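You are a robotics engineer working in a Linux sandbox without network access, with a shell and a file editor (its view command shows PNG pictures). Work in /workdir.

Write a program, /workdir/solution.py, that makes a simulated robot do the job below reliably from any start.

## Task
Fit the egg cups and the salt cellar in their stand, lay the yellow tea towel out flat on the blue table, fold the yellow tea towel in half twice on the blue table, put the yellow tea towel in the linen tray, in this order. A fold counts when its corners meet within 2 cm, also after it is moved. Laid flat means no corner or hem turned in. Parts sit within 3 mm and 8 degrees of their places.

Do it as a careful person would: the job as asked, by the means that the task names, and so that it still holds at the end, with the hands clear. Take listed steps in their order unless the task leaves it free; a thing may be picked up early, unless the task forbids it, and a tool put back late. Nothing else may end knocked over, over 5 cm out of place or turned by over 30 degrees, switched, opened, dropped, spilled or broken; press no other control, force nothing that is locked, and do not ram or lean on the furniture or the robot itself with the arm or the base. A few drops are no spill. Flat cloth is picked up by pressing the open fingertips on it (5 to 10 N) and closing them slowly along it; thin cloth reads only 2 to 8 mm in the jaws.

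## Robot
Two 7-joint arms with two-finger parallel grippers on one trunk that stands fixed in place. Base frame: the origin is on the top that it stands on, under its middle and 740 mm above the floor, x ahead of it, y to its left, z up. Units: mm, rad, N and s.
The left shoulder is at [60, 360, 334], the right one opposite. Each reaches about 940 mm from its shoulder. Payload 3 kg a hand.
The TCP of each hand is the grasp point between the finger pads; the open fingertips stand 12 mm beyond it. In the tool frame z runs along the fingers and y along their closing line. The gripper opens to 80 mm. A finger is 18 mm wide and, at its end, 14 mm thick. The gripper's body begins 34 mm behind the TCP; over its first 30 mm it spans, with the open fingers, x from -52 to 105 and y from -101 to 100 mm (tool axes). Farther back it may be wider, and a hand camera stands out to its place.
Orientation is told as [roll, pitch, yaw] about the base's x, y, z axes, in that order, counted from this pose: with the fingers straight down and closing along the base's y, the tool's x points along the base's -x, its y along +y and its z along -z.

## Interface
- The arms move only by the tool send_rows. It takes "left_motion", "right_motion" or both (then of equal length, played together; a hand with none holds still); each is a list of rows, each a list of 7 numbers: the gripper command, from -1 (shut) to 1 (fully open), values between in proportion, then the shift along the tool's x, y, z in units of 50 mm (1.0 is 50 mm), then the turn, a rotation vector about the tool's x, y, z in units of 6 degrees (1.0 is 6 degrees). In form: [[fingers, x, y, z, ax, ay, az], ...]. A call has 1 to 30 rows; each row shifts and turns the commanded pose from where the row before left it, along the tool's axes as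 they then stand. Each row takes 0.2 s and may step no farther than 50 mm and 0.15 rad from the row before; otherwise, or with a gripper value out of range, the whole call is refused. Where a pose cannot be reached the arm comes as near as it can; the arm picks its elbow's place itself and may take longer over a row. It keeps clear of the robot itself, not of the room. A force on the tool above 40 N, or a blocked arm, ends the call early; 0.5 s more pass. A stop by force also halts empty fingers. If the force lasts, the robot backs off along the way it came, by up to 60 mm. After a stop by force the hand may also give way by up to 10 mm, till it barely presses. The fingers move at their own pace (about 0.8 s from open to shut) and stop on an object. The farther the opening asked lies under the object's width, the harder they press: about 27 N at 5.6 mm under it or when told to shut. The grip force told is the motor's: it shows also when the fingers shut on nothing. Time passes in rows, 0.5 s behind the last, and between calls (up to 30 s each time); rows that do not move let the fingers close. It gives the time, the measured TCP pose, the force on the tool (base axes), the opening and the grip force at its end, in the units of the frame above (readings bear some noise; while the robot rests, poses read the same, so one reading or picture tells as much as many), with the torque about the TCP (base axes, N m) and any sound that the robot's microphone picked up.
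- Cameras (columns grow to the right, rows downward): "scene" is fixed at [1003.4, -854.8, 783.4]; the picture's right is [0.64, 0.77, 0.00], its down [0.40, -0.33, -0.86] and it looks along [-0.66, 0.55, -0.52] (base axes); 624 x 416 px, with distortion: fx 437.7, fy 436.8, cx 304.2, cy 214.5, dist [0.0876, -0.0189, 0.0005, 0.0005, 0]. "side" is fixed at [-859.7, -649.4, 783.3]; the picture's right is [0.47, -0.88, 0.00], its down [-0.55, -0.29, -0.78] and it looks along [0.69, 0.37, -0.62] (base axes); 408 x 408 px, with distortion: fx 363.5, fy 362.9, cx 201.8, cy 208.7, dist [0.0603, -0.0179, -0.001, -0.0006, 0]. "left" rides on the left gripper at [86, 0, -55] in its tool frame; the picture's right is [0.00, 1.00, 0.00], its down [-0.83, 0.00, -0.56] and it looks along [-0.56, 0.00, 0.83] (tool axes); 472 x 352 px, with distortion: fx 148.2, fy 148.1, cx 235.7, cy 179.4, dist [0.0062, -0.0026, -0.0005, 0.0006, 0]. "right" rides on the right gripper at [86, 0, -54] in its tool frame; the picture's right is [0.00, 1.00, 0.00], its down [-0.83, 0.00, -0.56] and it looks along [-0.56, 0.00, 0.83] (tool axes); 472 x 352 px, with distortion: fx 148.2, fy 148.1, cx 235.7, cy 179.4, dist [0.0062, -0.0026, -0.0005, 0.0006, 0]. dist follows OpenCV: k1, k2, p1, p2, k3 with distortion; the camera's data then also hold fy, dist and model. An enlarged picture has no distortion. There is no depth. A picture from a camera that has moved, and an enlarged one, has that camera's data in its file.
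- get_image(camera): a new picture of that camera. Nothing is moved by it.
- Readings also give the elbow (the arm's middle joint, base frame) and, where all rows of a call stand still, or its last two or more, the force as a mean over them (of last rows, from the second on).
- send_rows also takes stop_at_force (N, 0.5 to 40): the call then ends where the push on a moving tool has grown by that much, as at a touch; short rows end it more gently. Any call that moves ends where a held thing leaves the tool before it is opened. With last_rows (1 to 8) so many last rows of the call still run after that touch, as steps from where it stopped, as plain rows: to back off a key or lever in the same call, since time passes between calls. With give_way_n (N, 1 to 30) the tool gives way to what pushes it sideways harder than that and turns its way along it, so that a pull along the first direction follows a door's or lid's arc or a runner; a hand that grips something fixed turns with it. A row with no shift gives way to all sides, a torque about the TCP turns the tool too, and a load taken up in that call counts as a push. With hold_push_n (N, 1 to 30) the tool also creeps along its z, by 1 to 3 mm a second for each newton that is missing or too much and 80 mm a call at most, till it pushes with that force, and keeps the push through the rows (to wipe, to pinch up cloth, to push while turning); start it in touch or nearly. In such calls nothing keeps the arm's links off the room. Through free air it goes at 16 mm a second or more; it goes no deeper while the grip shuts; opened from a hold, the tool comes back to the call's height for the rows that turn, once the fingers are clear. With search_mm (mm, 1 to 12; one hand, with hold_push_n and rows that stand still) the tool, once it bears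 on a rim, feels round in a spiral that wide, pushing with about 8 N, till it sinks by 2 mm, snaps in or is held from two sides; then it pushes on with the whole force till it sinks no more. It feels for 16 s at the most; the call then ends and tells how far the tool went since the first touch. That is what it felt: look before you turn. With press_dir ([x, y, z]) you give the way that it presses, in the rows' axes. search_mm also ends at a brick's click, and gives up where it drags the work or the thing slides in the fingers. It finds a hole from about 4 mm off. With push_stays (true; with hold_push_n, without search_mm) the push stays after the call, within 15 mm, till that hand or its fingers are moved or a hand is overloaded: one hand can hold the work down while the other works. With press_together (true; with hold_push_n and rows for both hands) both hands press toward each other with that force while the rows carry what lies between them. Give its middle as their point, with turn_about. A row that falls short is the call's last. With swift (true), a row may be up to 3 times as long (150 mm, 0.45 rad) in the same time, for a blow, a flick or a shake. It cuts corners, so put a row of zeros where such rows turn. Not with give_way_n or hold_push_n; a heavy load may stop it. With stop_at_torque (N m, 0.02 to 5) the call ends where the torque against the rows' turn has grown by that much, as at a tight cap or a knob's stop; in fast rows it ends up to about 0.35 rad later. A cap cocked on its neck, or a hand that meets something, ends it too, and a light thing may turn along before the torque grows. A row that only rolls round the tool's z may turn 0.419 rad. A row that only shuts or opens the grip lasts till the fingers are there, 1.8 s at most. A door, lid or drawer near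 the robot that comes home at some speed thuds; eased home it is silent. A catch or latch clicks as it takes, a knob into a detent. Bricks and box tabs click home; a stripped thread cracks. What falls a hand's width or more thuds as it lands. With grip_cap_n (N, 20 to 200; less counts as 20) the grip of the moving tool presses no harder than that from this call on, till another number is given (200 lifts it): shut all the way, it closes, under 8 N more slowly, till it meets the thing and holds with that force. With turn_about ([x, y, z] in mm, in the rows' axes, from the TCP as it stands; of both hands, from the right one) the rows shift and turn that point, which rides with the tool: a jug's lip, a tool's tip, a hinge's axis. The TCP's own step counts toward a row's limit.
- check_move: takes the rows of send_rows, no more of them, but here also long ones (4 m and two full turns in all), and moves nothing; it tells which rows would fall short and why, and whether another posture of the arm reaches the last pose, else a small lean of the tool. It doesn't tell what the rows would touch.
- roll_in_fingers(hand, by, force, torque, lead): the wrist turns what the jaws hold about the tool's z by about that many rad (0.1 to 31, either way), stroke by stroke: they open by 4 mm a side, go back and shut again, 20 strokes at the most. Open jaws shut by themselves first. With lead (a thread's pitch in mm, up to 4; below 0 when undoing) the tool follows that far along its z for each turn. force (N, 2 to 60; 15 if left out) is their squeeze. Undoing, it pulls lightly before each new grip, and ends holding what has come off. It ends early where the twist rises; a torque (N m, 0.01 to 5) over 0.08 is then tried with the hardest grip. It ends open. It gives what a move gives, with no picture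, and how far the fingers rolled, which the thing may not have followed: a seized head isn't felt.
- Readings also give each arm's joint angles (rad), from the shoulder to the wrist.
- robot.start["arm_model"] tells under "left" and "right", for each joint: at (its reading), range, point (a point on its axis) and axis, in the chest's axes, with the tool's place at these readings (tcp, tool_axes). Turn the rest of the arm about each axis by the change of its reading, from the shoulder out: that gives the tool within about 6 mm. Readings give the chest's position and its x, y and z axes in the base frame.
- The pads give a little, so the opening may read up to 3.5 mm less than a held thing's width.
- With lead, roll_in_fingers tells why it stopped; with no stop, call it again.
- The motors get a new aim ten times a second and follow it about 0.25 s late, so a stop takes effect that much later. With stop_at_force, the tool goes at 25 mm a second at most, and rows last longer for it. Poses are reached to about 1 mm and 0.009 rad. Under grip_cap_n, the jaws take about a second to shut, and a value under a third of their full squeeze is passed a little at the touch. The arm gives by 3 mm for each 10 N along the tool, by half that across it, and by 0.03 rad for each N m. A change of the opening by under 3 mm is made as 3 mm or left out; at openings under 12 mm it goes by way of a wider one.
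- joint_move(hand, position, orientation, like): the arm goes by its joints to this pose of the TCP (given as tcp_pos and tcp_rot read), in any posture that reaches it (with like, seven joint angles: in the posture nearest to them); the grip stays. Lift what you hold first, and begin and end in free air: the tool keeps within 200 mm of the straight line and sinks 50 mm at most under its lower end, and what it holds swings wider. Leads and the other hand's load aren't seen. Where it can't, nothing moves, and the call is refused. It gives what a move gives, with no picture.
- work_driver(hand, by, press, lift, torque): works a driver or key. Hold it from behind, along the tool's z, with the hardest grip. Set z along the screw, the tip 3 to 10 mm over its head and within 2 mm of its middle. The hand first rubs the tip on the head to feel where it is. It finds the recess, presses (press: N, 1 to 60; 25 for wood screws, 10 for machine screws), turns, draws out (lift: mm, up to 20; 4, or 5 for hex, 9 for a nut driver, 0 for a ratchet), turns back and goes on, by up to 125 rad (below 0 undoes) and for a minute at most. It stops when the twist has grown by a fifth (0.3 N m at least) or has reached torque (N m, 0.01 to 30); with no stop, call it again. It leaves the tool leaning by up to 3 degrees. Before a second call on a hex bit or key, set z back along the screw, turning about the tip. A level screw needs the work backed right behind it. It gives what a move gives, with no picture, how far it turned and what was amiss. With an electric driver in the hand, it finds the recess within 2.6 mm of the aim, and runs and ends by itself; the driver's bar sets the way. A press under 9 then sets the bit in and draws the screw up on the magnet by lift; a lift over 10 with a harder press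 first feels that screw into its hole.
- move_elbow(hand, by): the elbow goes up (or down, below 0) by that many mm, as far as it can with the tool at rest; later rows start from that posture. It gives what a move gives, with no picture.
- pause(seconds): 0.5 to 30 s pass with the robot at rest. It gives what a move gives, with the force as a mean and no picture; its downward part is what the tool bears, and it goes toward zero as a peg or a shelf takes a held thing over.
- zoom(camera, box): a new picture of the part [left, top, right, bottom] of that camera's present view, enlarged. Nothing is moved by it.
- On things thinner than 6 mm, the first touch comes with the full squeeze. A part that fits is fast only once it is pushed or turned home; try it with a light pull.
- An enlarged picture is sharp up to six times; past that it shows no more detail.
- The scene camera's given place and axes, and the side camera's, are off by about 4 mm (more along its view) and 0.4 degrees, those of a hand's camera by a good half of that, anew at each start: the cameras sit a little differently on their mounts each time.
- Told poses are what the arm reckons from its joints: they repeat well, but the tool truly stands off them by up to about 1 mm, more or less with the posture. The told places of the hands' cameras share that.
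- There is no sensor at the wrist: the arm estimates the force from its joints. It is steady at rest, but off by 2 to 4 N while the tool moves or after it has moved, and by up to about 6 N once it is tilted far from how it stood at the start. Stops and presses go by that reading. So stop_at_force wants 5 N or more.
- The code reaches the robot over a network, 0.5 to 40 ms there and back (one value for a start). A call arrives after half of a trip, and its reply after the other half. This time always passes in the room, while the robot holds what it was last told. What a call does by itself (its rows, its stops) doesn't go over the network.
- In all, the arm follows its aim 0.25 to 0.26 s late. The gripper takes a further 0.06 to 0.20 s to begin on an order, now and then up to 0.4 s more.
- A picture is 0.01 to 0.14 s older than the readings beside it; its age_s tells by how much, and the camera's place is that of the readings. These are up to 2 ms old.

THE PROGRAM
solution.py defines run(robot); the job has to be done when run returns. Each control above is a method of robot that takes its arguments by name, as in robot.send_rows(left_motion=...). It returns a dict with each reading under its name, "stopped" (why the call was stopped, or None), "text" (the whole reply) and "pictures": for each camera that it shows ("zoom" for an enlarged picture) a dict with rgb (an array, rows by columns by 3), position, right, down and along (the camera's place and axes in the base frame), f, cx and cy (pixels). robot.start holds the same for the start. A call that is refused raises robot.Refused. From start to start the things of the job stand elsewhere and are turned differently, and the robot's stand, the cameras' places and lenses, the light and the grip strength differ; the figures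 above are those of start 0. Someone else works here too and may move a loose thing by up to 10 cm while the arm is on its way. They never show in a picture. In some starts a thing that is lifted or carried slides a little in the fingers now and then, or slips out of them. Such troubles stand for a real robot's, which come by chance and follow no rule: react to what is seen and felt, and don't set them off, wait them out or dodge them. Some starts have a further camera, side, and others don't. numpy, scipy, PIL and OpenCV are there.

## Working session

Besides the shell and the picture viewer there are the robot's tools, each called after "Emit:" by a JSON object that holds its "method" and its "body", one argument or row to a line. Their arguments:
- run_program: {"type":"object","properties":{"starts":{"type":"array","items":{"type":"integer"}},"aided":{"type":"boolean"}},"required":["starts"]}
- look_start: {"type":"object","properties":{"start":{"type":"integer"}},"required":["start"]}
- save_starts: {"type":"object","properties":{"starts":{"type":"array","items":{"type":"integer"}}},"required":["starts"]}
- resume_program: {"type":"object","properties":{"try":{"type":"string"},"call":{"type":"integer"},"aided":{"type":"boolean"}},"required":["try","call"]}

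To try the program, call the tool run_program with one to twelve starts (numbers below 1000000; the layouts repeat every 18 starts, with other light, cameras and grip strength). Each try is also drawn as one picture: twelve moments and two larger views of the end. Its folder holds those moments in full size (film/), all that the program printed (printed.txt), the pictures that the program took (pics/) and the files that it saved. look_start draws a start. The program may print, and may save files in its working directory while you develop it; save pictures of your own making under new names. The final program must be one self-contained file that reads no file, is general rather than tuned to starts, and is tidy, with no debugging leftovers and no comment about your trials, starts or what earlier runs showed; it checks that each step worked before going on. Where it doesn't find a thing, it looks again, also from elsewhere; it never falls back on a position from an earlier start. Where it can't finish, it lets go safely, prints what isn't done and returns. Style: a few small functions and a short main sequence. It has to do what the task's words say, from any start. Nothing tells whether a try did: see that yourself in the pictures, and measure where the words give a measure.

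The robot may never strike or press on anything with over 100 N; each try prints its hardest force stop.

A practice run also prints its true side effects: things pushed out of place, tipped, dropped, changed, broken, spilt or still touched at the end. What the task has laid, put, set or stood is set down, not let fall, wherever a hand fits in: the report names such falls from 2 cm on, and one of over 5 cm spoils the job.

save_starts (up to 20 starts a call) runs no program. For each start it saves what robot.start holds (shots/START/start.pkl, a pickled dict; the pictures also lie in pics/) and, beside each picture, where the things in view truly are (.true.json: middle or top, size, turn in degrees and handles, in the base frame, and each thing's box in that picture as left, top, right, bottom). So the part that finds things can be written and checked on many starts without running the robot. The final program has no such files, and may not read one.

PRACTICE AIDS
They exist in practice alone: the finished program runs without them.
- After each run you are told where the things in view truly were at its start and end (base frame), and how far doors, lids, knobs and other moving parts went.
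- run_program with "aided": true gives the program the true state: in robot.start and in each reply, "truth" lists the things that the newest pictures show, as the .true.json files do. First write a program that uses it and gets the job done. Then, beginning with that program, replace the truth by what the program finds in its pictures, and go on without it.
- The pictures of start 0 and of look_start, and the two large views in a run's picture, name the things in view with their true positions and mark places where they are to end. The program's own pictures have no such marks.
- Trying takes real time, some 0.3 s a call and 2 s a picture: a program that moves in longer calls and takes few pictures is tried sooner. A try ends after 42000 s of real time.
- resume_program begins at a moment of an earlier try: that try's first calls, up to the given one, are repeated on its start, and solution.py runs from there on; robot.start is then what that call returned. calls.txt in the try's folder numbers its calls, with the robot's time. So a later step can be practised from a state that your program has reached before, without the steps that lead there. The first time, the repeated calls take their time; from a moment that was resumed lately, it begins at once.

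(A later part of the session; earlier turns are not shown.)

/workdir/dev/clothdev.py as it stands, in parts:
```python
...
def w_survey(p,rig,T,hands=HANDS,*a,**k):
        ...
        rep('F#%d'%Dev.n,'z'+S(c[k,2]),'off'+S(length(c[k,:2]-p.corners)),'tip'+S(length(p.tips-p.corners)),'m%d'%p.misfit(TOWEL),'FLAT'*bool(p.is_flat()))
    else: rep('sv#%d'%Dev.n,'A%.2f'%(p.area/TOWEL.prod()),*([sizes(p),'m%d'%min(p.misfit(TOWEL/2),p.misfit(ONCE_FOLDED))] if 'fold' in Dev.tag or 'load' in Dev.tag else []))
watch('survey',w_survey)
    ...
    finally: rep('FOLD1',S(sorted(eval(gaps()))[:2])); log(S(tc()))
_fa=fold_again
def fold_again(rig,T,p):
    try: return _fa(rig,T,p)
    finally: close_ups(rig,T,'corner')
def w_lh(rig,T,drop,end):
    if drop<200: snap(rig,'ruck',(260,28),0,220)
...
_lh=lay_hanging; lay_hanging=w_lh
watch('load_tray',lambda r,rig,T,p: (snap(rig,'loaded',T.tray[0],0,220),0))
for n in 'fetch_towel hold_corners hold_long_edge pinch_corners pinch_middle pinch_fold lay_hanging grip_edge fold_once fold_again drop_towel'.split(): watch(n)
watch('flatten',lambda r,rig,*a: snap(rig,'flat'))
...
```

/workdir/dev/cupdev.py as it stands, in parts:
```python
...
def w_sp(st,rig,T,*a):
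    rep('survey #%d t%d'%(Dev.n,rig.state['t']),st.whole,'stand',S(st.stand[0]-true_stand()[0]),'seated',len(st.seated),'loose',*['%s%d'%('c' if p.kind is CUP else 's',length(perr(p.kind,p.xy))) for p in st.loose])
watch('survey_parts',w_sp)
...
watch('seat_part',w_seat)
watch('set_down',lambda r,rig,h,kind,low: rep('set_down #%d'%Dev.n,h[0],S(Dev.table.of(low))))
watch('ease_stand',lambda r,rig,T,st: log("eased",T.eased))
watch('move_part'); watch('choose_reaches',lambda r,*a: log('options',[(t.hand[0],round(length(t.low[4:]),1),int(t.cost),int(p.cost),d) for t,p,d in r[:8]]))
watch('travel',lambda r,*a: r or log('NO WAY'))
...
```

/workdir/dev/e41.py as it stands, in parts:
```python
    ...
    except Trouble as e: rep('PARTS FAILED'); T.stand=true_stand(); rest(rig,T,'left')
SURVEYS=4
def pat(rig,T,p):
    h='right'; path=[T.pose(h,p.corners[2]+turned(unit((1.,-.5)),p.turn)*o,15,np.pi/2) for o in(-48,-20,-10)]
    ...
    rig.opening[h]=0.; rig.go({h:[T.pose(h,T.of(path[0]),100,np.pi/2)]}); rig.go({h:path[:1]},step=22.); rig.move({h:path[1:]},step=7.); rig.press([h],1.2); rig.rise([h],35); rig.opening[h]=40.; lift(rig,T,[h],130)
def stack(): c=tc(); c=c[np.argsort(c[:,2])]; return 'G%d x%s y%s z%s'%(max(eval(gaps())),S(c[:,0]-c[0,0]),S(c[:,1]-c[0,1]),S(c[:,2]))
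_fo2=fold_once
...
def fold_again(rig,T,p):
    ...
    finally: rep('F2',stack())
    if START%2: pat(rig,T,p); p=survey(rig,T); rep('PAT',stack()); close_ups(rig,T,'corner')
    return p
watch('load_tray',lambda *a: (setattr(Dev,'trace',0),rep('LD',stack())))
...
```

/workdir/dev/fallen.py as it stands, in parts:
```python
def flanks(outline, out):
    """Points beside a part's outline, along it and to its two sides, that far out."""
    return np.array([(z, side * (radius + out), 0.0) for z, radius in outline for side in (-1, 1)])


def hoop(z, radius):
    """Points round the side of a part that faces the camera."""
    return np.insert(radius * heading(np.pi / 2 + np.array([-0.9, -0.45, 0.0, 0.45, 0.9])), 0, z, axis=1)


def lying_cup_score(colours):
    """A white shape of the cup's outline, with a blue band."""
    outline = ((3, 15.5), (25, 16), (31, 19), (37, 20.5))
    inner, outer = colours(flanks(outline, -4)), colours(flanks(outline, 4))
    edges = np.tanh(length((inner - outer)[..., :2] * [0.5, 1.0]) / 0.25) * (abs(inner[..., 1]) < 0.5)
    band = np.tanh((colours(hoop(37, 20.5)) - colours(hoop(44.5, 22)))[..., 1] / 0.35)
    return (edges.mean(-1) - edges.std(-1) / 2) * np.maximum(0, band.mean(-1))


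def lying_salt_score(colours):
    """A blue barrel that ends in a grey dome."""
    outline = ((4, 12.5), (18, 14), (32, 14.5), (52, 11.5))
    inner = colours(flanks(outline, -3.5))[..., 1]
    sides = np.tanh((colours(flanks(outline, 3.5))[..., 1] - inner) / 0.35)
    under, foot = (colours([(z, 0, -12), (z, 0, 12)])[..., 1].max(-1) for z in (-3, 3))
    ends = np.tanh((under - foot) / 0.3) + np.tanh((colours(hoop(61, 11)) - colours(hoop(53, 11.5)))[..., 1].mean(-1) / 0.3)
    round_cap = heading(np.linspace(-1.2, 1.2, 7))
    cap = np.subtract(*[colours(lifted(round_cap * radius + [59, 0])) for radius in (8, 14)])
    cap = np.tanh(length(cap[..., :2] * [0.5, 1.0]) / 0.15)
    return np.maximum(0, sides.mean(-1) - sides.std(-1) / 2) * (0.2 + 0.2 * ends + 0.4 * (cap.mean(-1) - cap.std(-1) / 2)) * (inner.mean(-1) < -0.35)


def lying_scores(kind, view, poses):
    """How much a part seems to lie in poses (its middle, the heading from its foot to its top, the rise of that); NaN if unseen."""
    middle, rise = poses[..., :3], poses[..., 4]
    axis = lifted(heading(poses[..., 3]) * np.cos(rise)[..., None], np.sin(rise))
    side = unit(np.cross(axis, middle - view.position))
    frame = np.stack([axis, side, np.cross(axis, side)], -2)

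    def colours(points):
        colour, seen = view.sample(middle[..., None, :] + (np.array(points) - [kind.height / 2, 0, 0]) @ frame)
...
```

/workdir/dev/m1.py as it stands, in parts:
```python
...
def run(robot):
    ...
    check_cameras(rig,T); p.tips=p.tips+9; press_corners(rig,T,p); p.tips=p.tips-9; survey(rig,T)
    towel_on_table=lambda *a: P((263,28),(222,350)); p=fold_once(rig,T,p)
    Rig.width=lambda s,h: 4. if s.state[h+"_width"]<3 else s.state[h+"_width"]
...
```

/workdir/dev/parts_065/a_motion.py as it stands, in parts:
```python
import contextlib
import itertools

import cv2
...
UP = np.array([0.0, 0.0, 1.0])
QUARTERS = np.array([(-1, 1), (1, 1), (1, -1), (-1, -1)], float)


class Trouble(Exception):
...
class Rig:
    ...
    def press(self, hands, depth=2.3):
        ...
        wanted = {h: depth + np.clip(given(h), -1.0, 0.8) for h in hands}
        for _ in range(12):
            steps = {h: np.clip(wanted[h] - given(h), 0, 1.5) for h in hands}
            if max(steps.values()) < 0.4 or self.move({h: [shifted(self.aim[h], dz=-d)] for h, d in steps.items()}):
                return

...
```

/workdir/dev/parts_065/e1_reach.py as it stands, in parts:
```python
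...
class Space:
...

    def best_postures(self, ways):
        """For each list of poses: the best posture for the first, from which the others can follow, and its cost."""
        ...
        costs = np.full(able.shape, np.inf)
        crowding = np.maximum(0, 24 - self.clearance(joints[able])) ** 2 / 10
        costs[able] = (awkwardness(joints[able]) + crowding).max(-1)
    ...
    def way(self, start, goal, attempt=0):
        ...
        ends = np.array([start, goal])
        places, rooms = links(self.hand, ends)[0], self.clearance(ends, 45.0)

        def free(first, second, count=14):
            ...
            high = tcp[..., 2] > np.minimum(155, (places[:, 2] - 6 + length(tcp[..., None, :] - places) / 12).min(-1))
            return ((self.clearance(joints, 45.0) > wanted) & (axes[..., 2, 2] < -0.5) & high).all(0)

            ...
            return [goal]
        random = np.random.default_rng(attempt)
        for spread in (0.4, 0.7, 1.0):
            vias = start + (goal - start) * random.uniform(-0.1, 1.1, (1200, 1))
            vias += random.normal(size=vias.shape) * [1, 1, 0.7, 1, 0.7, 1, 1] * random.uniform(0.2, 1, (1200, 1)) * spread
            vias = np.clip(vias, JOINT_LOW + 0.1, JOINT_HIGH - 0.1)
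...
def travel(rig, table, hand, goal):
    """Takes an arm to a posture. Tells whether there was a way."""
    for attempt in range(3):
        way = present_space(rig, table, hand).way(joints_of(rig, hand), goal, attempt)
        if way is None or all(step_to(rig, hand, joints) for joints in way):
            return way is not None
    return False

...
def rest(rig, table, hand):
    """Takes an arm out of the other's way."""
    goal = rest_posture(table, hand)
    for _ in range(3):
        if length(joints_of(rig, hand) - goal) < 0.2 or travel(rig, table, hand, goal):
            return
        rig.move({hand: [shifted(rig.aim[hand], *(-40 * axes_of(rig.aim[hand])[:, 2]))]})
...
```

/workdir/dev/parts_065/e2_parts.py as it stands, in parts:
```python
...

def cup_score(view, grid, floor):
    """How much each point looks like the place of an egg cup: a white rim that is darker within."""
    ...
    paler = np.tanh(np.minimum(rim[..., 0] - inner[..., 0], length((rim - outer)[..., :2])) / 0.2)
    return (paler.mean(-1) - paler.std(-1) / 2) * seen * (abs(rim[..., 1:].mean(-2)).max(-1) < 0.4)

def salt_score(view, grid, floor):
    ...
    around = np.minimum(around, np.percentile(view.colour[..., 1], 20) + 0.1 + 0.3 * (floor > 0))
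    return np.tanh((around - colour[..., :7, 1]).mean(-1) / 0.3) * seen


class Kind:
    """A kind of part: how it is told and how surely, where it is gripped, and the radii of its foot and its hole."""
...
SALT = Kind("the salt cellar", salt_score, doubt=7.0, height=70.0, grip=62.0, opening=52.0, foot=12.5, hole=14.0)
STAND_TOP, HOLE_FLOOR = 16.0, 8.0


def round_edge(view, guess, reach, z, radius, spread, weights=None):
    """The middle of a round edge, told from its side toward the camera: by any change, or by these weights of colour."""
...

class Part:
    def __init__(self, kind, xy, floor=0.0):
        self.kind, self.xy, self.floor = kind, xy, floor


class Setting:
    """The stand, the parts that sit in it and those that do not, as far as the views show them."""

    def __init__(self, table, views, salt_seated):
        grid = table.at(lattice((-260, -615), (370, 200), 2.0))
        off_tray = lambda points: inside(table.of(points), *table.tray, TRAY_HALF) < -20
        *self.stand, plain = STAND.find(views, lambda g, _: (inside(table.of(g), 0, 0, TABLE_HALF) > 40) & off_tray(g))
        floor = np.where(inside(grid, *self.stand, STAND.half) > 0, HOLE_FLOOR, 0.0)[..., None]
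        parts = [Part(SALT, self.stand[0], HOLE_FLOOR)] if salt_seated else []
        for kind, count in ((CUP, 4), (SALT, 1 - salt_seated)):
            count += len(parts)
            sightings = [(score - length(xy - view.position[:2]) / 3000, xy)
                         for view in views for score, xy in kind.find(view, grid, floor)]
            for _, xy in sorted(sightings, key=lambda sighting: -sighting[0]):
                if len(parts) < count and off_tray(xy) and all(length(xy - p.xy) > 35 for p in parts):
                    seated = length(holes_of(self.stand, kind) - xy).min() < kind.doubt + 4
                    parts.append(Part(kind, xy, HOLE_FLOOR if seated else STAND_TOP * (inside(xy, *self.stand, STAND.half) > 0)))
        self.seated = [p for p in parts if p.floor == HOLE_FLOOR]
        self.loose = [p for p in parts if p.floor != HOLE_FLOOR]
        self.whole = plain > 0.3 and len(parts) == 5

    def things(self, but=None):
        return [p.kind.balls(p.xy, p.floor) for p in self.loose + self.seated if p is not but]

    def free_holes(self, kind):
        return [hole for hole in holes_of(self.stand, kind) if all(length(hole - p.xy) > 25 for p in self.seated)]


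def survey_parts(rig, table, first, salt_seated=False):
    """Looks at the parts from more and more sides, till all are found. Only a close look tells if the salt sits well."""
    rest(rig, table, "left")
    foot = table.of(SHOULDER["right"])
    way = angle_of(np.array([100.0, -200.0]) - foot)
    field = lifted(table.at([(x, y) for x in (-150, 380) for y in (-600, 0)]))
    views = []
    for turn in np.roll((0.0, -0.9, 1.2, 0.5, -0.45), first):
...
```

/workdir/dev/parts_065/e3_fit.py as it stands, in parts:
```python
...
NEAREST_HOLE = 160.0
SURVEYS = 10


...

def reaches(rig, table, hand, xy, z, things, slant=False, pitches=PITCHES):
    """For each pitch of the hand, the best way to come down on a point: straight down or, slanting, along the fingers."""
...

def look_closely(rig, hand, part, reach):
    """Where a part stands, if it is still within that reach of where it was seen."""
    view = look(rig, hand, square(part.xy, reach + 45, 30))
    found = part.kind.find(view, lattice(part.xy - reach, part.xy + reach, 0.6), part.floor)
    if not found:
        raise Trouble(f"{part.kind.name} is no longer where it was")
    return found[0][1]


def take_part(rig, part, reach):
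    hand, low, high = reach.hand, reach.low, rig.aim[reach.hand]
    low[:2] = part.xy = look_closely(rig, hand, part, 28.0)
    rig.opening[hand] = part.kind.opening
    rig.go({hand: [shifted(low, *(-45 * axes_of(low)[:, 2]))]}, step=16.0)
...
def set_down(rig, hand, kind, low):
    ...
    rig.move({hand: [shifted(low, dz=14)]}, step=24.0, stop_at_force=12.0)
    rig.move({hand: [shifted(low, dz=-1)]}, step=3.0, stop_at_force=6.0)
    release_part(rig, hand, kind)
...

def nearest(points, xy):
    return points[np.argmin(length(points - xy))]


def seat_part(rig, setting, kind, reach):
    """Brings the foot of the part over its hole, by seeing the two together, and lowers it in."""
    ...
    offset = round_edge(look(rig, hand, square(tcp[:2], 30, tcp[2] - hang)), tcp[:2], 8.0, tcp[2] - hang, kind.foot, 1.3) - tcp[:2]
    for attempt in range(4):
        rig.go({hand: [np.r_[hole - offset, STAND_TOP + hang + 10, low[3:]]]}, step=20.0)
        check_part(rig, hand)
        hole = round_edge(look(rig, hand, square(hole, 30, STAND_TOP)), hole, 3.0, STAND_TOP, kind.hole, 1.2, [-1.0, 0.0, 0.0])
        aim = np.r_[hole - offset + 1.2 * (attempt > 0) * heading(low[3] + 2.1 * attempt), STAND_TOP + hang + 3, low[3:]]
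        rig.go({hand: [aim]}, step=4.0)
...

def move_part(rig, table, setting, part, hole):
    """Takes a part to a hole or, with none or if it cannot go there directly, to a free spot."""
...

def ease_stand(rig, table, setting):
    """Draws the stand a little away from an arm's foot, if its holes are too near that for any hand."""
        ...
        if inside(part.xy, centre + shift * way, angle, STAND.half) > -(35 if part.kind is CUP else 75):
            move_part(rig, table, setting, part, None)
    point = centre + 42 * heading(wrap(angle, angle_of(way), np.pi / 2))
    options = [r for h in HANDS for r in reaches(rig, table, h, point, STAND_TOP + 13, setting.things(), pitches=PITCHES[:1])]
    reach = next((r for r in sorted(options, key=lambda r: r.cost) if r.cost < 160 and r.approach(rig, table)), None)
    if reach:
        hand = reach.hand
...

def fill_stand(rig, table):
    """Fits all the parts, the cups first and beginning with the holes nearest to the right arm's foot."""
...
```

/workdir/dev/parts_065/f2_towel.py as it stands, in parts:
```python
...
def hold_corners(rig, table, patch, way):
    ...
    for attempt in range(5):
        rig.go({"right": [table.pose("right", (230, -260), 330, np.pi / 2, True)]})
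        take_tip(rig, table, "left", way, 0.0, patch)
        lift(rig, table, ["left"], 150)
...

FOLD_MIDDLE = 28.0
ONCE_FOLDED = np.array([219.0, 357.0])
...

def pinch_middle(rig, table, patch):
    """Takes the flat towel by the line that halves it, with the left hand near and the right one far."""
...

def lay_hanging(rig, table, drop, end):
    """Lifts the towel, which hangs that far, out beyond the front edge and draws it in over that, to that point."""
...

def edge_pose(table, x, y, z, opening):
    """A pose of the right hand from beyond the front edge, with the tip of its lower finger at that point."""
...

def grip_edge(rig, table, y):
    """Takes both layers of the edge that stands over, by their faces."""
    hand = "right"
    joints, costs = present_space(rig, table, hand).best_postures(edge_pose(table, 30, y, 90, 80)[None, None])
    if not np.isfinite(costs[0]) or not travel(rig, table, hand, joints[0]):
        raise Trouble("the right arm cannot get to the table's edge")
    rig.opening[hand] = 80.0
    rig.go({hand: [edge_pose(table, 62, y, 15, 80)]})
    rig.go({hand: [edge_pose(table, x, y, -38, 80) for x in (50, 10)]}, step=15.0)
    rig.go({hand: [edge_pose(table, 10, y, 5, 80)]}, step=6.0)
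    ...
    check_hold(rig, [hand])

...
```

```bash
cd /workdir/dev; rm -rf parts_069; cp -r parts parts_069; cat > ed70.py <<'EOF'
from sub import sub
sub('parts/a_motion.py',
('''QUARTERS = np.array([(-1, 1), (1, 1), (1, -1), (-1, -1)], float)
''','''QUARTERS = np.array([(-1, 1), (1, 1), (1, -1), (-1, -1)], float)
RANDOM = np.random.default_rng(0)
'''),
('''        for _ in range(12):
            steps = {h: np.clip(wanted[h] - given(h), 0, 1.5) for h in hands}
            if max(steps.values()) < 0.4 or self.move({h: [shifted(self.aim[h], dz=-d)] for h, d in steps.items()}):
''','''        most = {h: self.force(h)[2] + 2.4 * depth for h in hands}
        for _ in range(12):
            steps = {h: np.clip(wanted[h] - given(h), 0, 1.5) * (self.force(h)[2] < most[h]) for h in hands}
            if max(steps.values()) < 0.4 or self.move({h: [shifted(self.aim[h], dz=-d)] for h, d in steps.items()}, 0.4):
'''))
sub('parts/e1_reach.py',
('''    def best_postures(self, ways):''','''    def best_postures(self, ways, margin=24.0):'''),
('''np.maximum(0, 24 - self.clearance(joints[able])) ** 2 / 10''','''58 * np.maximum(0, 1 - self.clearance(joints[able]) / margin) ** 2'''),
('''        places, rooms = links(self.hand, ends)[0], self.clearance(ends, 45.0)
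''','''        (places, tools, _), rooms = links(self.hand, ends), self.clearance(ends, 45.0)
        tilt = max(-0.5, tools[:, 2, 2].max() + 0.06)
'''),
('''(axes[..., 2, 2] < -0.5)''','''(axes[..., 2, 2] < tilt)'''),
('''        random = np.random.default_rng(attempt)
''',''),
('''random.uniform(-0.1''','''RANDOM.uniform(-0.1'''),
('''vias += random.normal(size=vias.shape) * [1, 1, 0.7, 1, 0.7, 1, 1] * random.uniform''','''vias += RANDOM.normal(size=vias.shape) * [1, 1, 0.7, 1, 0.7, 1, 1] * RANDOM.uniform'''),
('''    for attempt in range(3):
        way = present_space(rig, table, hand).way(joints_of(rig, hand), goal, attempt)
        if way is None or all(step_to(rig, hand, joints) for joints in way):
            return way is not None
''','''    for attempt in range(4):
        way = present_space(rig, table, hand).way(joints_of(rig, hand), goal, attempt)
        if way and all(step_to(rig, hand, joints) for joints in way):
            return True
'''),
('''    goal = rest_posture(table, hand)
''','''    goal = rest_posture(table, hand)
    if rig.aim[hand][2] < 90:
        rig.move({hand: [shifted(rig.aim[hand], dz=110 - rig.aim[hand][2])]}, step=24.0)
'''))
sub('parts/e2_parts.py',
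('''    return (paler.mean(-1) - paler.std(-1) / 2) * seen * (abs(rim[..., 1:].mean(-2)).max(-1) < 0.4)''',
'''    return np.where(seen, evenly(paler) * (abs(rim[..., 1:].mean(-2)).max(-1) < 0.4), np.nan)'''),
('''    return np.tanh((around - colour[..., :7, 1]).mean(-1) / 0.3) * seen
''','''    return np.where(seen, np.tanh((around - colour[..., :7, 1]).mean(-1) / 0.3), np.nan)
'''),
('''def cup_score(''','''def evenly(scores):
    """The mean of scores, less something for their being uneven."""
    return np.maximum(0, scores.mean(-1) - scores.std(-1) / 2)


def cup_score('''))
s=open('parts/e2_parts.py').read()
a=s.index('class Kind:'); b=s.index('def round_edge'); c=s.index('class Part:')
kind='''def flanks(outline, out):
    """Points that far outside a part's outline: along it from its foot, to the side, and toward the camera."""
    return np.array([(z, side * (radius + out), 0.0) for z, radius in outline for side in (-1, 1)])


def hoop(z, radius):
    """Such points round the side of a part that faces the camera."""
    return np.insert(radius * heading(np.pi / 2 + np.linspace(-0.9, 0.9, 5)), 0, z, axis=1)


def contrast(first, second, enough):
    return np.tanh(length((first - second)[..., :2] * [0.5, 1.0]) / enough)


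def warmer(first, second):
    return np.tanh((first - second)[..., 1] / 0.35)


def lying_cup_score(colours):
    """How much the colours at such points look like an egg cup: a white bowl with a blue band, and a foot."""
    outline = ((3, 15.5), (25, 16), (31, 19), (37, 20.5))
    inner = colours(flanks(outline, -4))
    edges = contrast(inner, colours(flanks(outline, 4)), 0.25) * (abs(inner[..., 1]) < 0.5)
    return evenly(edges) * np.maximum(0, warmer(colours(hoop(37, 20.5)), colours(hoop(44.5, 22))).mean(-1))


def lying_salt_score(colours):
    """How much the colours at such points look like the salt cellar: a blue barrel that ends in a grey dome."""
    outline = ((4, 12.5), (18, 14), (32, 14.5), (52, 11.5))
    inner = colours(flanks(outline, -3.5))
    barrel = evenly(warmer(colours(flanks(outline, 3.5)), inner)) * (inner[..., 1].mean(-1) < -0.35)
    foot = warmer(*[colours([(z, 0, -12), (z, 0, 12)]).max(-2) for z in (-3, 3)])
    neck = warmer(colours(hoop(61, 11)), colours(hoop(53, 11.5))).mean(-1)
    dome = contrast(*[colours(lifted(radius * heading(np.linspace(-1.2, 1.2, 7)) + [59, 0])) for radius in (8, 14)], 0.15)
    return barrel * 0.2 * (1 + foot + neck + 2 * evenly(dome))


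def axis_of(lie):
    """The axis of a part that lies. A lie is its middle, the heading from its foot to its top, and the rise of that."""
    return lifted(heading(lie[..., 3]) * np.cos(lie[..., 4:]), np.sin(lie[..., 4]))


@dataclasses.dataclass(eq=False)
class Kind:
    """A kind of part: how it is told and how surely, where it is gripped, its radii, and how it comes to lie."""
    name: str
    score: object
    lying_score: object
    doubt: float
    height: float
    grip: float
    opening: float
    radius: float
    foot: float
    hole: float
    lying_height: float
    lying_rise: float

    def find(self, views, grid, floor):
        """The points of a grid where such a part stands in all the views that show them; the plainest first."""
        maps = np.array([self.score(view, grid, floor) for view in views])
        found = []
        for view, scores in zip(views, np.nan_to_num(maps)):
            while scores.max() > 0.45:
                near = length(grid - grid.reshape(-1, 2)[scores.argmax()])
                weights = np.maximum(0, scores - 0.85 * scores.max()) * (near < 15)
                xy = (grid * weights[..., None]).sum((0, 1)) / weights.sum()
                support = np.nanmean([scores.max(), *maps[:, near < 12].max(-1)])
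                if support > 0.45:
                    found.append((support - length(xy - view.position[:2]) / 3000, xy))
                scores[near < 46] = 0
        return [xy for _, xy in sorted(found, key=lambda sighting: -sighting[0])]

    def rate(self, view, lies):
        """How much a view shows such a part in these lies; NaN where it cannot tell."""
        axis = axis_of(lies)
        side = unit(np.cross(axis, lies[..., :3] - view.position))
        frame = np.stack([axis, side, np.cross(axis, side)], -2)

        def colours(points):
            colour, seen = view.sample(lies[..., None, :3] + (np.array(points) - [self.height / 2, 0, 0]) @ frame)
            return np.where(seen[..., None], colour, np.nan)

        return self.lying_score(colours)

    def find_lying(self, views, grid, floor):
        """The lies in which such a part shows at points of a grid; the plainest first."""
        middles = lifted(grid, floor + self.lying_height)
        busy = ndimage.morphological_gradient(top_view(views, middles)[0][..., 1], 9) > 0.3
        lies = np.stack([lifted(lifted(middles, turn), self.lying_rise) for turn in YAWS], -2)
        maps = np.zeros((len(views), *lies.shape[:-1]))
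        maps[:, busy] = [self.rate(view, lies[busy]) for view in views] if busy.any() else 0
        scores = ndimage.maximum_filter(np.nan_to_num(maps), (1, 3, 3, 1)).sum(0) / np.maximum(np.isfinite(maps).sum(0), 2)
        found = []
        while scores.max() > (0.22 if self is CUP else 0.3):
            found.append(lies.reshape(-1, 5)[scores.argmax()])
            scores[length(grid - found[-1][:2]) < 36] = 0
        return found

    def fit_lying(self, views, guess):
        """The lie, near a guess or its reverse, that fits the views best, and how plainly it shows in them."""
        lies = guess + np.outer((0, np.pi), (0, 0, 0, 1, 0))
        for spread in (1.0, 0.6, 0.4, 0.25, 0.15, 0.08):
            lies = RANDOM.choice(lies, 8000) + RANDOM.normal(size=(8000, 5)) * spread * [10, 10, 6, 0.3, 0.3]
            scores = np.nan_to_num([self.rate(view, lies) for view in views]).mean(0)
            lies = lies[np.argsort(-scores)[:50]]
        return np.median(lies[np.cos(lies[:, 3] - lies[0, 3]) > 0], axis=0), scores.max()


CUP = Kind("an egg cup", cup_score, lying_cup_score, doubt=4.5, height=52.0, grip=45.0, opening=66.0,
           radius=24.0, foot=16.0, hole=17.5, lying_height=19.0, lying_rise=0.12)
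SALT = Kind("the salt cellar", salt_score, lying_salt_score, doubt=7.0, height=70.0, grip=62.0, opening=52.0,
            radius=16.0, foot=12.5, hole=14.0, lying_height=14.0, lying_rise=-0.08)
STAND_TOP, HOLE_FLOOR = 16.0, 8.0


'''
rest='''class Part:
    """A part that stands on a floor of some height or, with a lie, has fallen over."""

    def __init__(self, kind, xy, floor=0.0, lie=None):
        self.kind, self.xy, self.floor, self.lie = kind, xy, floor, lie

    def along(self, z):
        """The point of its axis that far from its foot."""
        if self.lie is None:
            return lifted(self.xy, self.floor + z)
        return self.lie[:3] + (z - self.kind.height / 2) * axis_of(self.lie)

    def balls(self):
        radius = self.kind.radius
        return np.array([(*self.along(z), radius) for z in (radius, self.kind.height + 3 - radius)])


class Setting:
    """The stand and the parts that sit in it, stand elsewhere or have fallen over, as far as the views show them."""

    def __init__(self, table, views, salt_seated):
        def off_tray(points):
            return inside(table.of(points), *table.tray, TRAY_HALF) < -20

        def add(candidates, count):
            for part in candidates:
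                apart = all(length(part.xy - p.xy) > 35 + 8 * (part.lie is not None and part.kind is p.kind) for p in parts)
                if sum(p.kind is part.kind for p in parts) < count and off_tray(part.xy) and apart:
                    parts.append(part)

        *self.stand, plain = STAND.find(views, lambda g, _: (inside(table.of(g), 0, 0, TABLE_HALF) > 40) & off_tray(g))
        grid = table.at(lattice((-260, -615), (370, 200), 2.0))
        parts = [Part(SALT, self.stand[0], HOLE_FLOOR)] if salt_seated else []
        add(self.standing(CUP, views, grid), 4)
        if len(views) > 2:
            add(self.lying(CUP, views, grid[::2, ::2]), 4)
            add(self.lying(SALT, views, grid[::2, ::2]), 1)
        add(self.standing(SALT, views, grid), 1)
        self.seated = [p for p in parts if p.floor == HOLE_FLOOR]
        self.fallen = [p for p in parts if p.lie is not None]
        self.loose = [p for p in parts if p not in self.seated + self.fallen]
        self.whole = plain > 0.3 and len(parts) == 5

    def on_stand(self, points):
        return inside(points, *self.stand, STAND.half) > 0

    def standing(self, kind, views, grid):
        for xy in kind.find(views, grid, HOLE_FLOOR * self.on_stand(grid)[..., None]):
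            seated = length(holes_of(self.stand, kind) - xy).min() < kind.doubt + 4
            yield Part(kind, xy, HOLE_FLOOR if seated else STAND_TOP * self.on_stand(xy))

    def lying(self, kind, views, grid):
        return [Part(kind, lie[:2], lie=lie) for lie in kind.find_lying(views, grid, STAND_TOP * self.on_stand(grid))]

    def others(self, part=None):
        return [p for p in self.seated + self.fallen + self.loose if p is not part]

    def things(self, but=None):
        return [p.balls() for p in self.others(but)]

    def hole_for(self, part):
        """The free hole that is nearest to a part on the stand, else to the right arm's foot; or None."""
        free = [hole for hole in holes_of(self.stand, part.kind) if all(length(hole - p.xy) > 38 for p in self.others(part))]
        return nearest(np.array(free), part.xy if part.floor else SHOULDER["right"][:2]) if free else None


def survey_parts(rig, table, attempt, salt_seated):
    """Looks at the parts from more and more sides, till all are found. Only a close look tells if the salt sits well."""
    field = [(x, y) for x in (-150 - 50 * bool(attempt), 380) for y in (-600, 150 * bool(attempt))]
    field, views = lifted(table.at(field)), []
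    for k in np.roll(range(len(OUTLOOKS)), attempt // 2):
        hand, turn = OUTLOOKS[k]
        foot = table.of(SHOULDER[hand])
        way = angle_of(np.array([100.0, -200.0]) - foot) + turn
        rest(rig, table, OTHER[hand])
        if hover(rig, table, hand, foot + 310 * heading(way), 380, way + np.pi):
            views.append(look(rig, hand, field))
            setting = Setting(table, views, salt_seated)
            if setting.whole and (not attempt or not setting.loose or len(views) > 2):
                return setting
    return Setting(table, views + fixed_views(rig, field), salt_seated)
'''
rest=rest.replace('class Part:','''def nearest(points, xy):
    return points[np.argmin(length(points - xy))]


class Part:''')
kind=kind.replace("STAND_TOP, HOLE_FLOOR = 16.0, 8.0\n",'''STAND_TOP, HOLE_FLOOR = 16.0, 8.0
OUTLOOKS = [("right", 0.0), ("right", -0.9), ("right", 1.2), ("left", 0.0), ("left", -1.1), ("right", 0.5), ("right", -0.45)]
''')
open('parts/e2_parts.py','w').write(s[:a]+kind+s[b:c]+rest)
sub('parts/a_motion.py',('import contextlib\n','import contextlib\nimport dataclasses\n'))
EOF
python3 ed70.py; cat sub.py
```

```text
def sub(f,*pairs):
    s=open(f).read()
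    for a,b in pairs:
        assert a in s,(f,a)
        s=s.replace(a,b)
    open(f,'w').write(s)
```

```bash
cd /workdir/dev; cat > ed71.py <<'EOF'
from sub import sub
s=open('parts/e3_fit.py').read()
a=s.index('def reaches('); b=s.index('def look_closely')
s=s[:a]+'''def straight(low):
    return [shifted(low, dz=80.0), low, backed(low)]


def slanting(low):
    return [backed(low), low]


def sideways(low):
    return [low + np.pad(80 * across(heading(low[:, 3])), ((0, 0), (0, 4))), low]


def fan(xy, z, pitches):
    return np.array([[pitched(xy, z, yaw, pitch) for yaw in YAWS] for pitch in pitches])


def reaches(rig, table, hand, rows, things, path=straight, margin=24.0):
    """For each row of poses, the best way for a hand to come to one of them by that kind of path."""
    low = rows.reshape(-1, 6)
    space = Space(table, hand, rest_posture(table, OTHER[hand]), things)
    joints, costs = space.best_postures(np.stack(path(low), 1), margin)
    costs = costs + np.nan_to_num(abs(joints[:, 6] - joints_of(rig, hand)[6])) + 15 * length(low[:, 4:])
    best = costs.reshape(len(rows), -1).argmin(1) + np.arange(len(rows)) * rows.shape[1]
    return [Reach(hand, low[k], joints[k], costs[k]) for k in best]


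def come_to(rig, table, rows, things, path=straight):
    """Brings whichever hand is fittest to the beginning of a reach, and tells that; or None."""
    options = sorted((r for hand in HANDS for r in reaches(rig, table, hand, rows, things, path)), key=lambda r: r.cost)
    return next((r for r in options if r.cost < 160 and r.approach(rig, table)), None)


def free_spot(table, setting, part):
    """A bare place on the table that both hands reach with ease."""
    grid = lattice((100, -200), (320, 200), 10.0).reshape(-1, 2)
    others = [p.xy for p in setting.others(part)] + [*holes_of(setting.stand, CUP)]
    room = np.minimum(length(grid[:, None] - table.of(others)).min(1), 30 - inside(grid, *table.tray, TRAY_HALF))
    return table.at(grid[np.argmin(length(grid - [200, -50]) + 5 * np.maximum(0, 130 - room))])


def standing_moves(rig, table, setting, part, hole):
    """Ways to take a part and bring it to a hole or, if that is too awkward, to a free spot; each with its cost."""
    kind, things, spot = part.kind, setting.things(part), free_spot(table, setting, part)
    for hand in HANDS:
        idle = 8 * (length(joints_of(rig, hand) - rest_posture(table, hand)) < 0.2)
        takes = reaches(rig, table, hand, fan(part.xy, part.floor + kind.grip, PITCHES), things, slanting)
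        if hole is not None:
            puts = reaches(rig, table, hand, fan(hole, HOLE_FLOOR + kind.grip, PITCHES[:FITTING_PITCHES]), things)
            yield from ((take.cost + put.cost + idle, take, put, True) for take, put in zip(takes, puts))
        if length(spot - part.xy) > 40:
            puts = reaches(rig, table, hand, fan(spot, kind.grip, PITCHES), things)
            yield from ((take.cost + put.cost + idle + 40, take, put, False) for take, put in zip(takes, puts))


def slab(centre, angle, half, top):
    """Balls that cover the top of a low, rectangular thing."""
    return lifted(lifted(centre + turned(lattice(12 - half, half, 27.0).reshape(-1, 2), angle), top - 18), 19.0)


def fallen_moves(rig, table, setting, part):
    """Ways to take a part that lies and to stand it on a free spot or, if that is too awkward, to lay it there."""
    (*xy, z), (turn, rise), spot = part.along(LYING_GRIP), part.lie[3:], free_spot(table, setting, part)
    things = setting.things(part) + [slab(*setting.stand, STAND.half, STAND_TOP),
                                     slab(table.at(table.tray[0]), table.tray[1] + table.angle, TRAY_HALF, 30.0)]
    rows = np.array([[pitched(xy, max(z, 17.0), turn + np.pi * (side < 0), pitch)] for side, pitch in LYING_TAKES])
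    for hand in HANDS:
        takes = reaches(rig, table, hand, rows, things, slanting, 10.0)
        for final_rise, height, detour in ((1.47, LYING_GRIP, 0), (part.kind.lying_rise, 22.0, 60)):
            pitches = [pitch + side * (final_rise - rise) for side, pitch in LYING_TAKES]
            puts = reaches(rig, table, hand, fan(spot, height, pitches), things, straight, 10.0)
            yield from ((take.cost + put.cost + detour, take, put, False) for take, put in zip(takes, puts))


'''+s[b:]
a=s.index('def move_part('); b=s.index('def ease_stand')
s=s[:a]+'''def move_part(rig, table, setting, part, moves):
    """Carries out the best of such moves that has a free way. Tells whether there was one."""
    for cost, take, put, direct in sorted(moves, key=lambda move: move[0])[:14]:
        space = Space(table, take.hand, rest_posture(table, OTHER[take.hand]))
        if cost < 200 and space.way(take.joints, put.joints) and take.approach(rig, table):
            break
    else:
        return False
    hand, kind = take.hand, part.kind
    take_part(rig, part, take)
    try:
        if not put.approach(rig, table):
            raise Trouble(f"the arm cannot bring {kind.name} to its place")
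        check_part(rig, hand)
        if direct:
            setting.loose.remove(part)
            seat_part(rig, setting, kind, put)
            return True
    except Trouble:
        if rig.holds(hand) and take.approach(rig, table):
            set_down(rig, hand, kind, take.low)
        raise
    set_down(rig, hand, kind, put.low)
    part.xy, part.floor = put.low[:2], 0.0
    return True


def pick_up_fallen(rig, table, setting, part):
    """Sees from two places how a part lies, and takes it to a free spot. Tells whether it could."""
    reach = come_to(rig, table, fan(part.xy, 150.0, (0.0, -0.3, -0.6)), setting.things(), sideways)
    if reach:
        views = [look(rig, reach.hand, square(part.xy, 62, 20))]
        rig.go({reach.hand: [reach.low]})
        views.append(look(rig, reach.hand, square(part.xy, 62, 20)))
        part.lie, plain = part.kind.fit_lying(views, part.lie)
        if plain < 0.3:
            return False
    return move_part(rig, table, setting, part, fallen_moves(rig, table, setting, part))


'''+s[b:]
a=s.index('def fill_stand(')
s=s[:a]+'''def fit_parts(rig, table, setting):
    """Fits the parts that stand about: the cups first, and beginning with those nearest to the stand."""
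    ease_stand(rig, table, setting)
    for _ in range(10):
        parts = sorted(setting.loose, key=lambda p: (-p.floor, p.kind is SALT, length(p.xy - setting.stand[0])))
        if not any(move_part(rig, table, setting, p, standing_moves(rig, table, setting, p, setting.hole_for(p))) for p in parts):
            return


def fill_stand(rig, table):
    """Works on the parts, and looks at them anew, till all of them sit in their stand."""
    salt_seated = False
    for attempt in range(SURVEYS):
        setting = survey_parts(rig, table, attempt, salt_seated)
        if len(setting.seated) == 5:
            table.stand, table.obstacles = setting.stand, np.vstack([table.obstacles, *setting.things()])
            return
        try:
            if not any(pick_up_fallen(rig, table, setting, part) for part in setting.fallen):
                fit_parts(rig, table, setting)
        except Trouble as trouble:
            print("Looking again, because", trouble)
            for hand in HANDS:
                if rig.aim[hand][2] < 120:
                    release_part(rig, hand, CUP)
        salt_seated = any(p.kind is SALT for p in setting.seated)
    raise Trouble("not all the parts sit in their stand")
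'''
open('parts/e3_fit.py','w').write(s)
sub('parts/e3_fit.py',
('SURVEYS = 10\n','''SURVEYS = 16
LYING_GRIP = 43.0
# For taking a part that lies: whether the hand's camera looks toward its top (1) or its foot (-1), and the hand's pitch.
LYING_TAKES = list(itertools.product((1, -1), (0.4, 0.25, 0.0, -0.4, -0.8)))
'''),
('''part.kind.find(view, lattice''','''part.kind.find([view], lattice'''),
('    return found[0][1]\n','    return found[0]\n'),
('''    low[:2] = part.xy = look_closely(rig, hand, part, 28.0)
''','''    if part.lie is None:
        low[:2] = part.xy = look_closely(rig, hand, part, 28.0)
'''),
('[shifted(low, dz=-1)]','[shifted(low, dz=-6)]'),
('''def nearest(points, xy):
    return points[np.argmin(length(points - xy))]


''',''),
('''move_part(rig, table, setting, part, None)''','''move_part(rig, table, setting, part, standing_moves(rig, table, setting, part, None))'''),
('''    options = [r for h in HANDS for r in reaches(rig, table, h, point, STAND_TOP + 13, setting.things(), pitches=PITCHES[:1])]
    reach = next((r for r in sorted(options, key=lambda r: r.cost) if r.cost < 160 and r.approach(rig, table)), None)
''','''    reach = come_to(rig, table, fan(point, STAND_TOP + 13, [0.0]), setting.things())
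'''))

s=open('parts/f2_towel.py').read()
a=s.index('FOLD_MIDDLE = '); b=s.index('def pinch_middle')
s=s[:a]+'''# What shows on the table of the folded towel, whose open edge stands over the table's.
ONCE_FOLDED, TWICE_FOLDED = np.array([219.0, 357.0]), np.array([208.0, 182.0])
TRAY_BEHIND = np.array([8.0, 110.0, np.pi / 2])


'''+s[b:]
a=s.index('def lay_hanging'); b=s.index('def edge_pose')
s=s[:a]+'''def hang_over_edge(rig, pair, centre, turn, z, y):
    """Takes the towel, hanging, out beyond the front edge, and turns it to face that. pair gives the hands' poses."""
    rig.raise_elbows()
    out = np.array([FRONT + 55, y])
    follow(rig, [pair(centre + (out - centre) * k * k, z, turn * (1 - k)) for k in np.linspace(0, 1, 7)[1:]], 40.0)
    rig.raise_elbows()
    check_hold(rig)


def fold_once(rig, table, patch):
    """Lets the towel hang from its middle, and draws it in over the front edge till just its open edge stands over."""
    pinch_middle(rig, table, patch)
    (centre, span, turn), y = hold(rig, table), max(table.of(holes_of(table.stand, CUP))[:, 1].max() + 292, -10.0)

    def pair(xy, z, turn):
        return table.pair(xy, span + 2, z, turn)

    follow(rig, [pair(centre, z, turn) for z in (128, 300)])
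    hang_over_edge(rig, pair, centre, turn, 300, y)
    lay(rig, table, span + 2, [(FRONT + 55, 135), (FRONT - 10, 110), (240, 55), (190, 30), (170, 22)], y, 28.0)
    rig.grip(HANDS, 24.0)
    rig.shift(HANDS, *-36 * table.axes[0], 14, step=10.0)
    patch = survey(rig, table, middle=y + 10)
    if patch.misfit(ONCE_FOLDED) > 10 or length(patch.corners[:2] - patch.corners[:1:-1]).max() > 366:
        raise Trouble("the first fold is not true")
    return patch


'''+s[b:]
a=s.index('def grip_edge'); b=s.index('def towel_in_tray')
s=s[:a]+'''def grip_edge(rig, table, y):
    """Takes all the layers of the edge that stands over, by their faces."""
    hand = "right"
    joints, costs = present_space(rig, table, hand).best_postures(edge_pose(table, 30, y, 90, 80)[None, None])
    if not np.isfinite(costs[0]) or not travel(rig, table, hand, joints[0]):
        raise Trouble("the right arm cannot get to the table's edge")
    rig.opening[hand] = 80.0
    rig.go({hand: [edge_pose(table, 62, y, 15, 80)]})
    rig.go({hand: [edge_pose(table, x, y, -38, 80) for x in (50, 10)]}, step=15.0)
    rig.go({hand: [edge_pose(table, 10, y, 5, 80)]}, step=6.0)
    rig.jaws({hand: [70, 60, 50, 40, 30, 20, 12, 0, 0]}, {hand: axes_of(rig.aim[hand])[:, 1] / 2})


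def take_right_edge(rig, table, patch, layers, inset):
    """Takes the folded towel by its right edge. The left hand scoops up the corner at which the fold ties its layers."""
    for deeper in (0, 4, -2, 8):
        rest(rig, table, "right")
        far, near = patch.corners[2:]
        along = unit(far - near)
        point = patch.brink(near + 22 * along, across(along)) + (9 + deeper) * across(along)
        rig.go({"left": [table.pose("left", point, 200, 0.0)]})
        if not pinch(rig, table, {"left": (point, across(along))}, 42.0, layers, roll=0.09, sweep=-1.0):
            rig.shift(["left"], dz=-22)
            grip_edge(rig, table, far[1] + inset)
            break
        let_go(rig, table, ["left"], 24.0)
        patch = survey(rig, table, middle=patch.near[1])
    check_hold(rig)
    return patch


def fold_again(rig, table, patch):
    """Carries the right edge of the doubled towel over onto its left one; the right hand turns over with it."""
    near_left, far_left, _, near_right = take_right_edge(rig, table, patch, 2, 18.0).corners
    first = dict(rig.aim)
    ends = {"left": lifted(near_left + (table.of(first["left"]) - near_right) * [1, -1], 22.0),
            "right": (table.of(first["right"])[0] + near_left[0] - near_right[0] + 3, far_left[1] - 13, 20.0)}
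    shares = np.linspace(0, 1, 13)[1:]
    arch = 150 * (1 - abs(2 * shares - 1) ** 1.4) ** (1 / 1.4)
    paths = {}
    for h, lean in (("left", (0.0, 0.0)), ("right", (-0.65, 0.2))):
        last = pose(table.at(ends[h][:2]), ends[h][2], first[h][3], np.array(lean) @ table.axes)
        paths[h] = first[h] + shares[:, None] * (last - first[h])
        paths[h][:, 2] += arch * (0.92 if h == "left" else 1.0)
    paths["right"][:, 3] -= np.interp(shares, (0, 0.2, 0.7, 1), (0, 1.1, 1.7, 2.7))
    rig.go(paths, 24.0)
    check_hold(rig)
    rig.jaws({"left": [24.0], "right": [16.0]})
    rig.go({"right": [shifted(rig.aim["right"], *45 * table.axes[0], 15)], "left": [shifted(rig.aim["left"], dz=30)]}, 14.0)
    return twice_folded(rig, table)


def twice_folded(rig, table):
    patch = survey(rig, table)
    if patch.misfit(TWICE_FOLDED) > 13:
        raise Trouble("the second fold is not true")
    return patch


def load_tray(rig, table):
    """Brings the tray up behind the folded towel, lets that hang from its fold and draws it in over the rim."""
    slide_tray(rig, table, (135.0, 430.0, 0.1), (128.0, 425.0, 1.4), (45.0, 408.0, 1.4), (12.0, 260.0, 1.5), TRAY_BEHIND)
    take_right_edge(rig, table, twice_folded(rig, table), 3, 22.0)
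    (centre, span, turn), (middle, angle) = hold(rig, table), table.tray

    def pair(xy, z, turn, lean=(0.0, 0.5)):
        poses = table.pair(np.array(xy), span + 2, z, turn)
        point = poses["right"][:2]
        poses["right"] = pose(point, z, wrist_yaw("right", point, table.angle + turn), turned(lean, table.angle + turn))
        return poses

    follow(rig, [pair(centre + (-5, 25), 90, turn, (0.0, 0.7)), pair(centre + (-20, 70), 225, turn)], 30.0)
    hang_over_edge(rig, pair, centre + (-20, 70), turn, 225, middle[1] - 4)
    follow(rig, [pair((x, middle[1] - 4), z, 0.0, (0.0, 0.4)) for x, z in ((FRONT + 55, 93), (FRONT - 10, 75), (270, 55), (190, 60))], 28.0)
    follow(rig, [pair(middle + turned((-4.0, inward), angle), z, angle - np.pi / 2, lean) for inward, z, lean in (
        (-145, 75, (0.0, 0.35)), (-80, 85, (-0.1, 0.3)), (20, 70, (-0.25, 0.2)), (52, 45, (-0.35, 0.15)), (63, 30, (-0.35, 0.15)))], 20.0)
    check_hold(rig)
    rig.jaws({"left": [24.0], "right": [18.0]})
    rig.rise(HANDS, 100)


'''+s[b:]
open('parts/f2_towel.py','w').write(s)
sub('parts/f2_towel.py',
('''        rig.go({"right": [table.pose("right", (230, -260), 330, np.pi / 2, True)]})
        take_tip''','''        if patch.farthest(way, 22.0)[1] < -20:
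            rest(rig, table, "right")
        else:
            rig.go({"right": [table.pose("right", (230, -260), 330, np.pi / 2, True)]})
        take_tip'''))
sub('parts/g_main.py',
('''min(patch.misfit(TOWEL / 2), patch.misfit(ONCE_FOLDED)) < 30''','''min(patch.misfit(TWICE_FOLDED), patch.misfit(ONCE_FOLDED)) < 30'''),
('(1.0, -1.0) if folded','(1.0, 1.0) if folded'),
('''            load_tray(rig, table, fold_again(rig, table, patch))
''','''            fold_again(rig, table, patch)
            load_tray(rig, table)
'''))
EOF
python3 ed71.py
python3 - <<'E'
import sys; sys.path.insert(0,'/workdir/dev')
from sub import sub
import os; os.chdir('/workdir/dev')
sub('cupdev.py',("watch('move_part'); watch('choose_reaches',lambda r,*a: log('options',[(t.hand[0],round(length(t.low[4:]),1),int(t.cost),int(p.cost),d) for t,p,d in r[:8]]))",
"""_mp=move_part
def move_part(rig,T,st,part,moves):
    moves=sorted(moves,key=lambda m:m[0]); log('options',[(t.hand[0],round(length(t.low[4:]),1),round(length(p.low[4:]),1),int(min(t.cost,999)),int(min(p.cost,999)),d) for c,t,p,d in moves[:6]])
    r=_mp(rig,T,st,part,moves)
    if not r: rep('no move',S(T.of(part.xy)))
    return r
watch('move_part'); watch('pick_up_fallen')
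_fl=Kind.fit_lying
def fit_lying(self,V,g):
    l,s=_fl(self,V,g); t=min(Dev.truth['banded egg cup' if self is CUP else 'blue salt cellar'],key=lambda t:length(t['centre']-l[:3]))
    rep('lie',self.name[-3:],S(Dev.table.of(l)),'%.2f'%s,'err',S(l[:3]-t['centre']),'h%d'%np.degrees(wrap(l[3]-np.radians(t['yaw']+90),0,np.pi)),'rise %d/%d'%(np.degrees(l[4]),90-t['tilt'])); return l,s
Kind.fit_lying=fit_lying"""),
("'loose',*['%s%d'%('c' if p.kind is CUP else 's',length(perr(p.kind,p.xy))) for p in st.loose])","*['%s%d'%(('c' if p.kind is CUP else 's')+'L'*(p.lie is not None),length(perr(p.kind,p.xy))) for p in st.loose+st.fallen])"),
("rep('set_down #%d'%Dev.n,h[0],S(Dev.table.of(low)))","rep('set_down #%d'%Dev.n,h[0],'p%.1f'%length(low[4:]))"))
s=open('clothdev.py').read()
a=s.index('def w_lh'); b=s.index("watch('load_tray'")
s=s[:a]+s[b:]
s=s.replace("lambda r,rig,T,p: (snap(rig,'loaded'","lambda r,rig,T: (snap(rig,'loaded'").replace('pinch_fold lay_hanging','take_right_edge hang_over_edge').replace("p.misfit(TOWEL/2)","p.misfit(TWICE_FOLDED)")
s=s.replace("""_fa=fold_again
def fold_again(rig,T,p):
    try: return _fa(rig,T,p)
    finally: close_ups(rig,T,'corner')
""","")
open('clothdev.py','w').write(s)
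s=open('e41.py').read()
a=s.index('def pat('); b=s.index('def stack')
s=s[:a]+s[b:]
s=s.replace("    if START%2: pat(rig,T,p); p=survey(rig,T); rep('PAT',stack()); close_ups(rig,T,'corner')\n","    close_ups(rig,T,'corner')\n").replace('SURVEYS=4','SURVEYS=7')
open('e41.py','w').write(s)
s=open('m1.py').read()
a=s.index('    towel_on_table=lambda *a: P((263,28)')
s=s[:a]+'''    y=max(T.of(holes_of(T.stand,CUP))[:,1].max()+292,-10); rep('y',y); T.obstacles=np.vstack([T.obstacles]+[Part(CUP,h,8.).balls() for h in holes_of(T.stand,CUP)])
    towel_on_table=lambda *a: P((265,y),(220,356)); p=fold_once(rig,T,p)
    towel_on_table=lambda *a: P((270,y+95),(208,182)); p=fold_again(rig,T,p)
    load_tray(rig,T); slide_tray(rig,T,(160.,280.,home[2]),home); rest(rig,T,'left')
'''
open('m1.py','w').write(s)
E
./build.sh cupdev.py clothdev.py m1.py; for i in 2 5 3 7 13; do echo == $i; python3 mock.py $i 30 | grep -v '^p\|^F#\|^sv\|^cam\|^ramp\|^FOLD' | cut -c1-200; done
```

```text
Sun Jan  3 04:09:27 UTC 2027
== 2
[152,464,0]
tray #11 [152,471,1]
y -10
tray #132 [152,471,1]
tray #180 [152,471,1]
UNREACHABLE 114 fold_again right [431.0 149.0] [31.2 -1.1 -0.7 0.2]
UNREACHABLE 114 fold_again right [442.0 149.0] [35.0 -1.1 -0.7 0.2]
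CLOSE 115 fold_again 5 210
CLOSE 116 fold_again -12 221
CLOSE 116 fold_again -9 239
CLOSE 164 load_tray 3 32
CLOSE 165 load_tray 3 32
CLOSE 166 load_tray 8 33
t 221.3
== 5
[122,357,-14]
tray #11 [123,359,-15]
y -9.123742070065816
tray #134 [123,359,165]
tray #179 [123,359,-15]
CLOSE 164 load_tray -7 226
CLOSE 164 load_tray -15 226
CLOSE 164 load_tray 5 225
CLOSE 165 load_tray -8 225
CLOSE 165 load_tray -29 215
CLOSE 165 load_tray -40 186
CLOSE 165 load_tray -49 161
CLOSE 165 load_tray -51 145
CLOSE 165 load_tray -50 138
CLOSE 166 load_tray -50 138
CLOSE 167 load_tray -47 137
CLOSE 167 load_tray -34 140
t 224.1
== 3
[51,373,-5]
tray #11 [49,377,-6]
y -10
tray #130 [49,377,174]
tray #179 [49,377,-6]
t 224.5
== 7
[71,382,17]
tray #11 [75,390,18]
y 32.08080051469534
tray #132 [75,390,18]
tray #179 [75,390,18]
CLOSE 116 fold_again 4 232
CLOSE 116 fold_again 0 217
CLOSE 164 load_tray -4 226
CLOSE 164 load_tray -10 226
CLOSE 164 load_tray 7 225
CLOSE 165 load_tray -8 225
CLOSE 165 load_tray -28 215
CLOSE 165 load_tray -39 186
CLOSE 165 load_tray -48 162
CLOSE 165 load_tray -51 146
CLOSE 165 load_tray -49 140
CLOSE 166 load_tray -49 140
CLOSE 167 load_tray -47 139
CLOSE 167 load_tray -32 142
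t 224.1
== 13
[153,344,-24]
tray #11 [156,352,-23]
y -10
tray #131 [156,352,157]
tray #179 [156,352,-23]
UNREACHABLE 115 fold_again right [430.0 142.0] [31.2 -1.1 -0.7 0.2]
UNREACHABLE 115 fold_again right [441.0 142.0] [35.0 -1.1 -0.7 0.2]
CLOSE 116 fold_again 7 209
CLOSE 117 fold_again -11 219
CLOSE 117 fold_again -9 225
t 222.9
```

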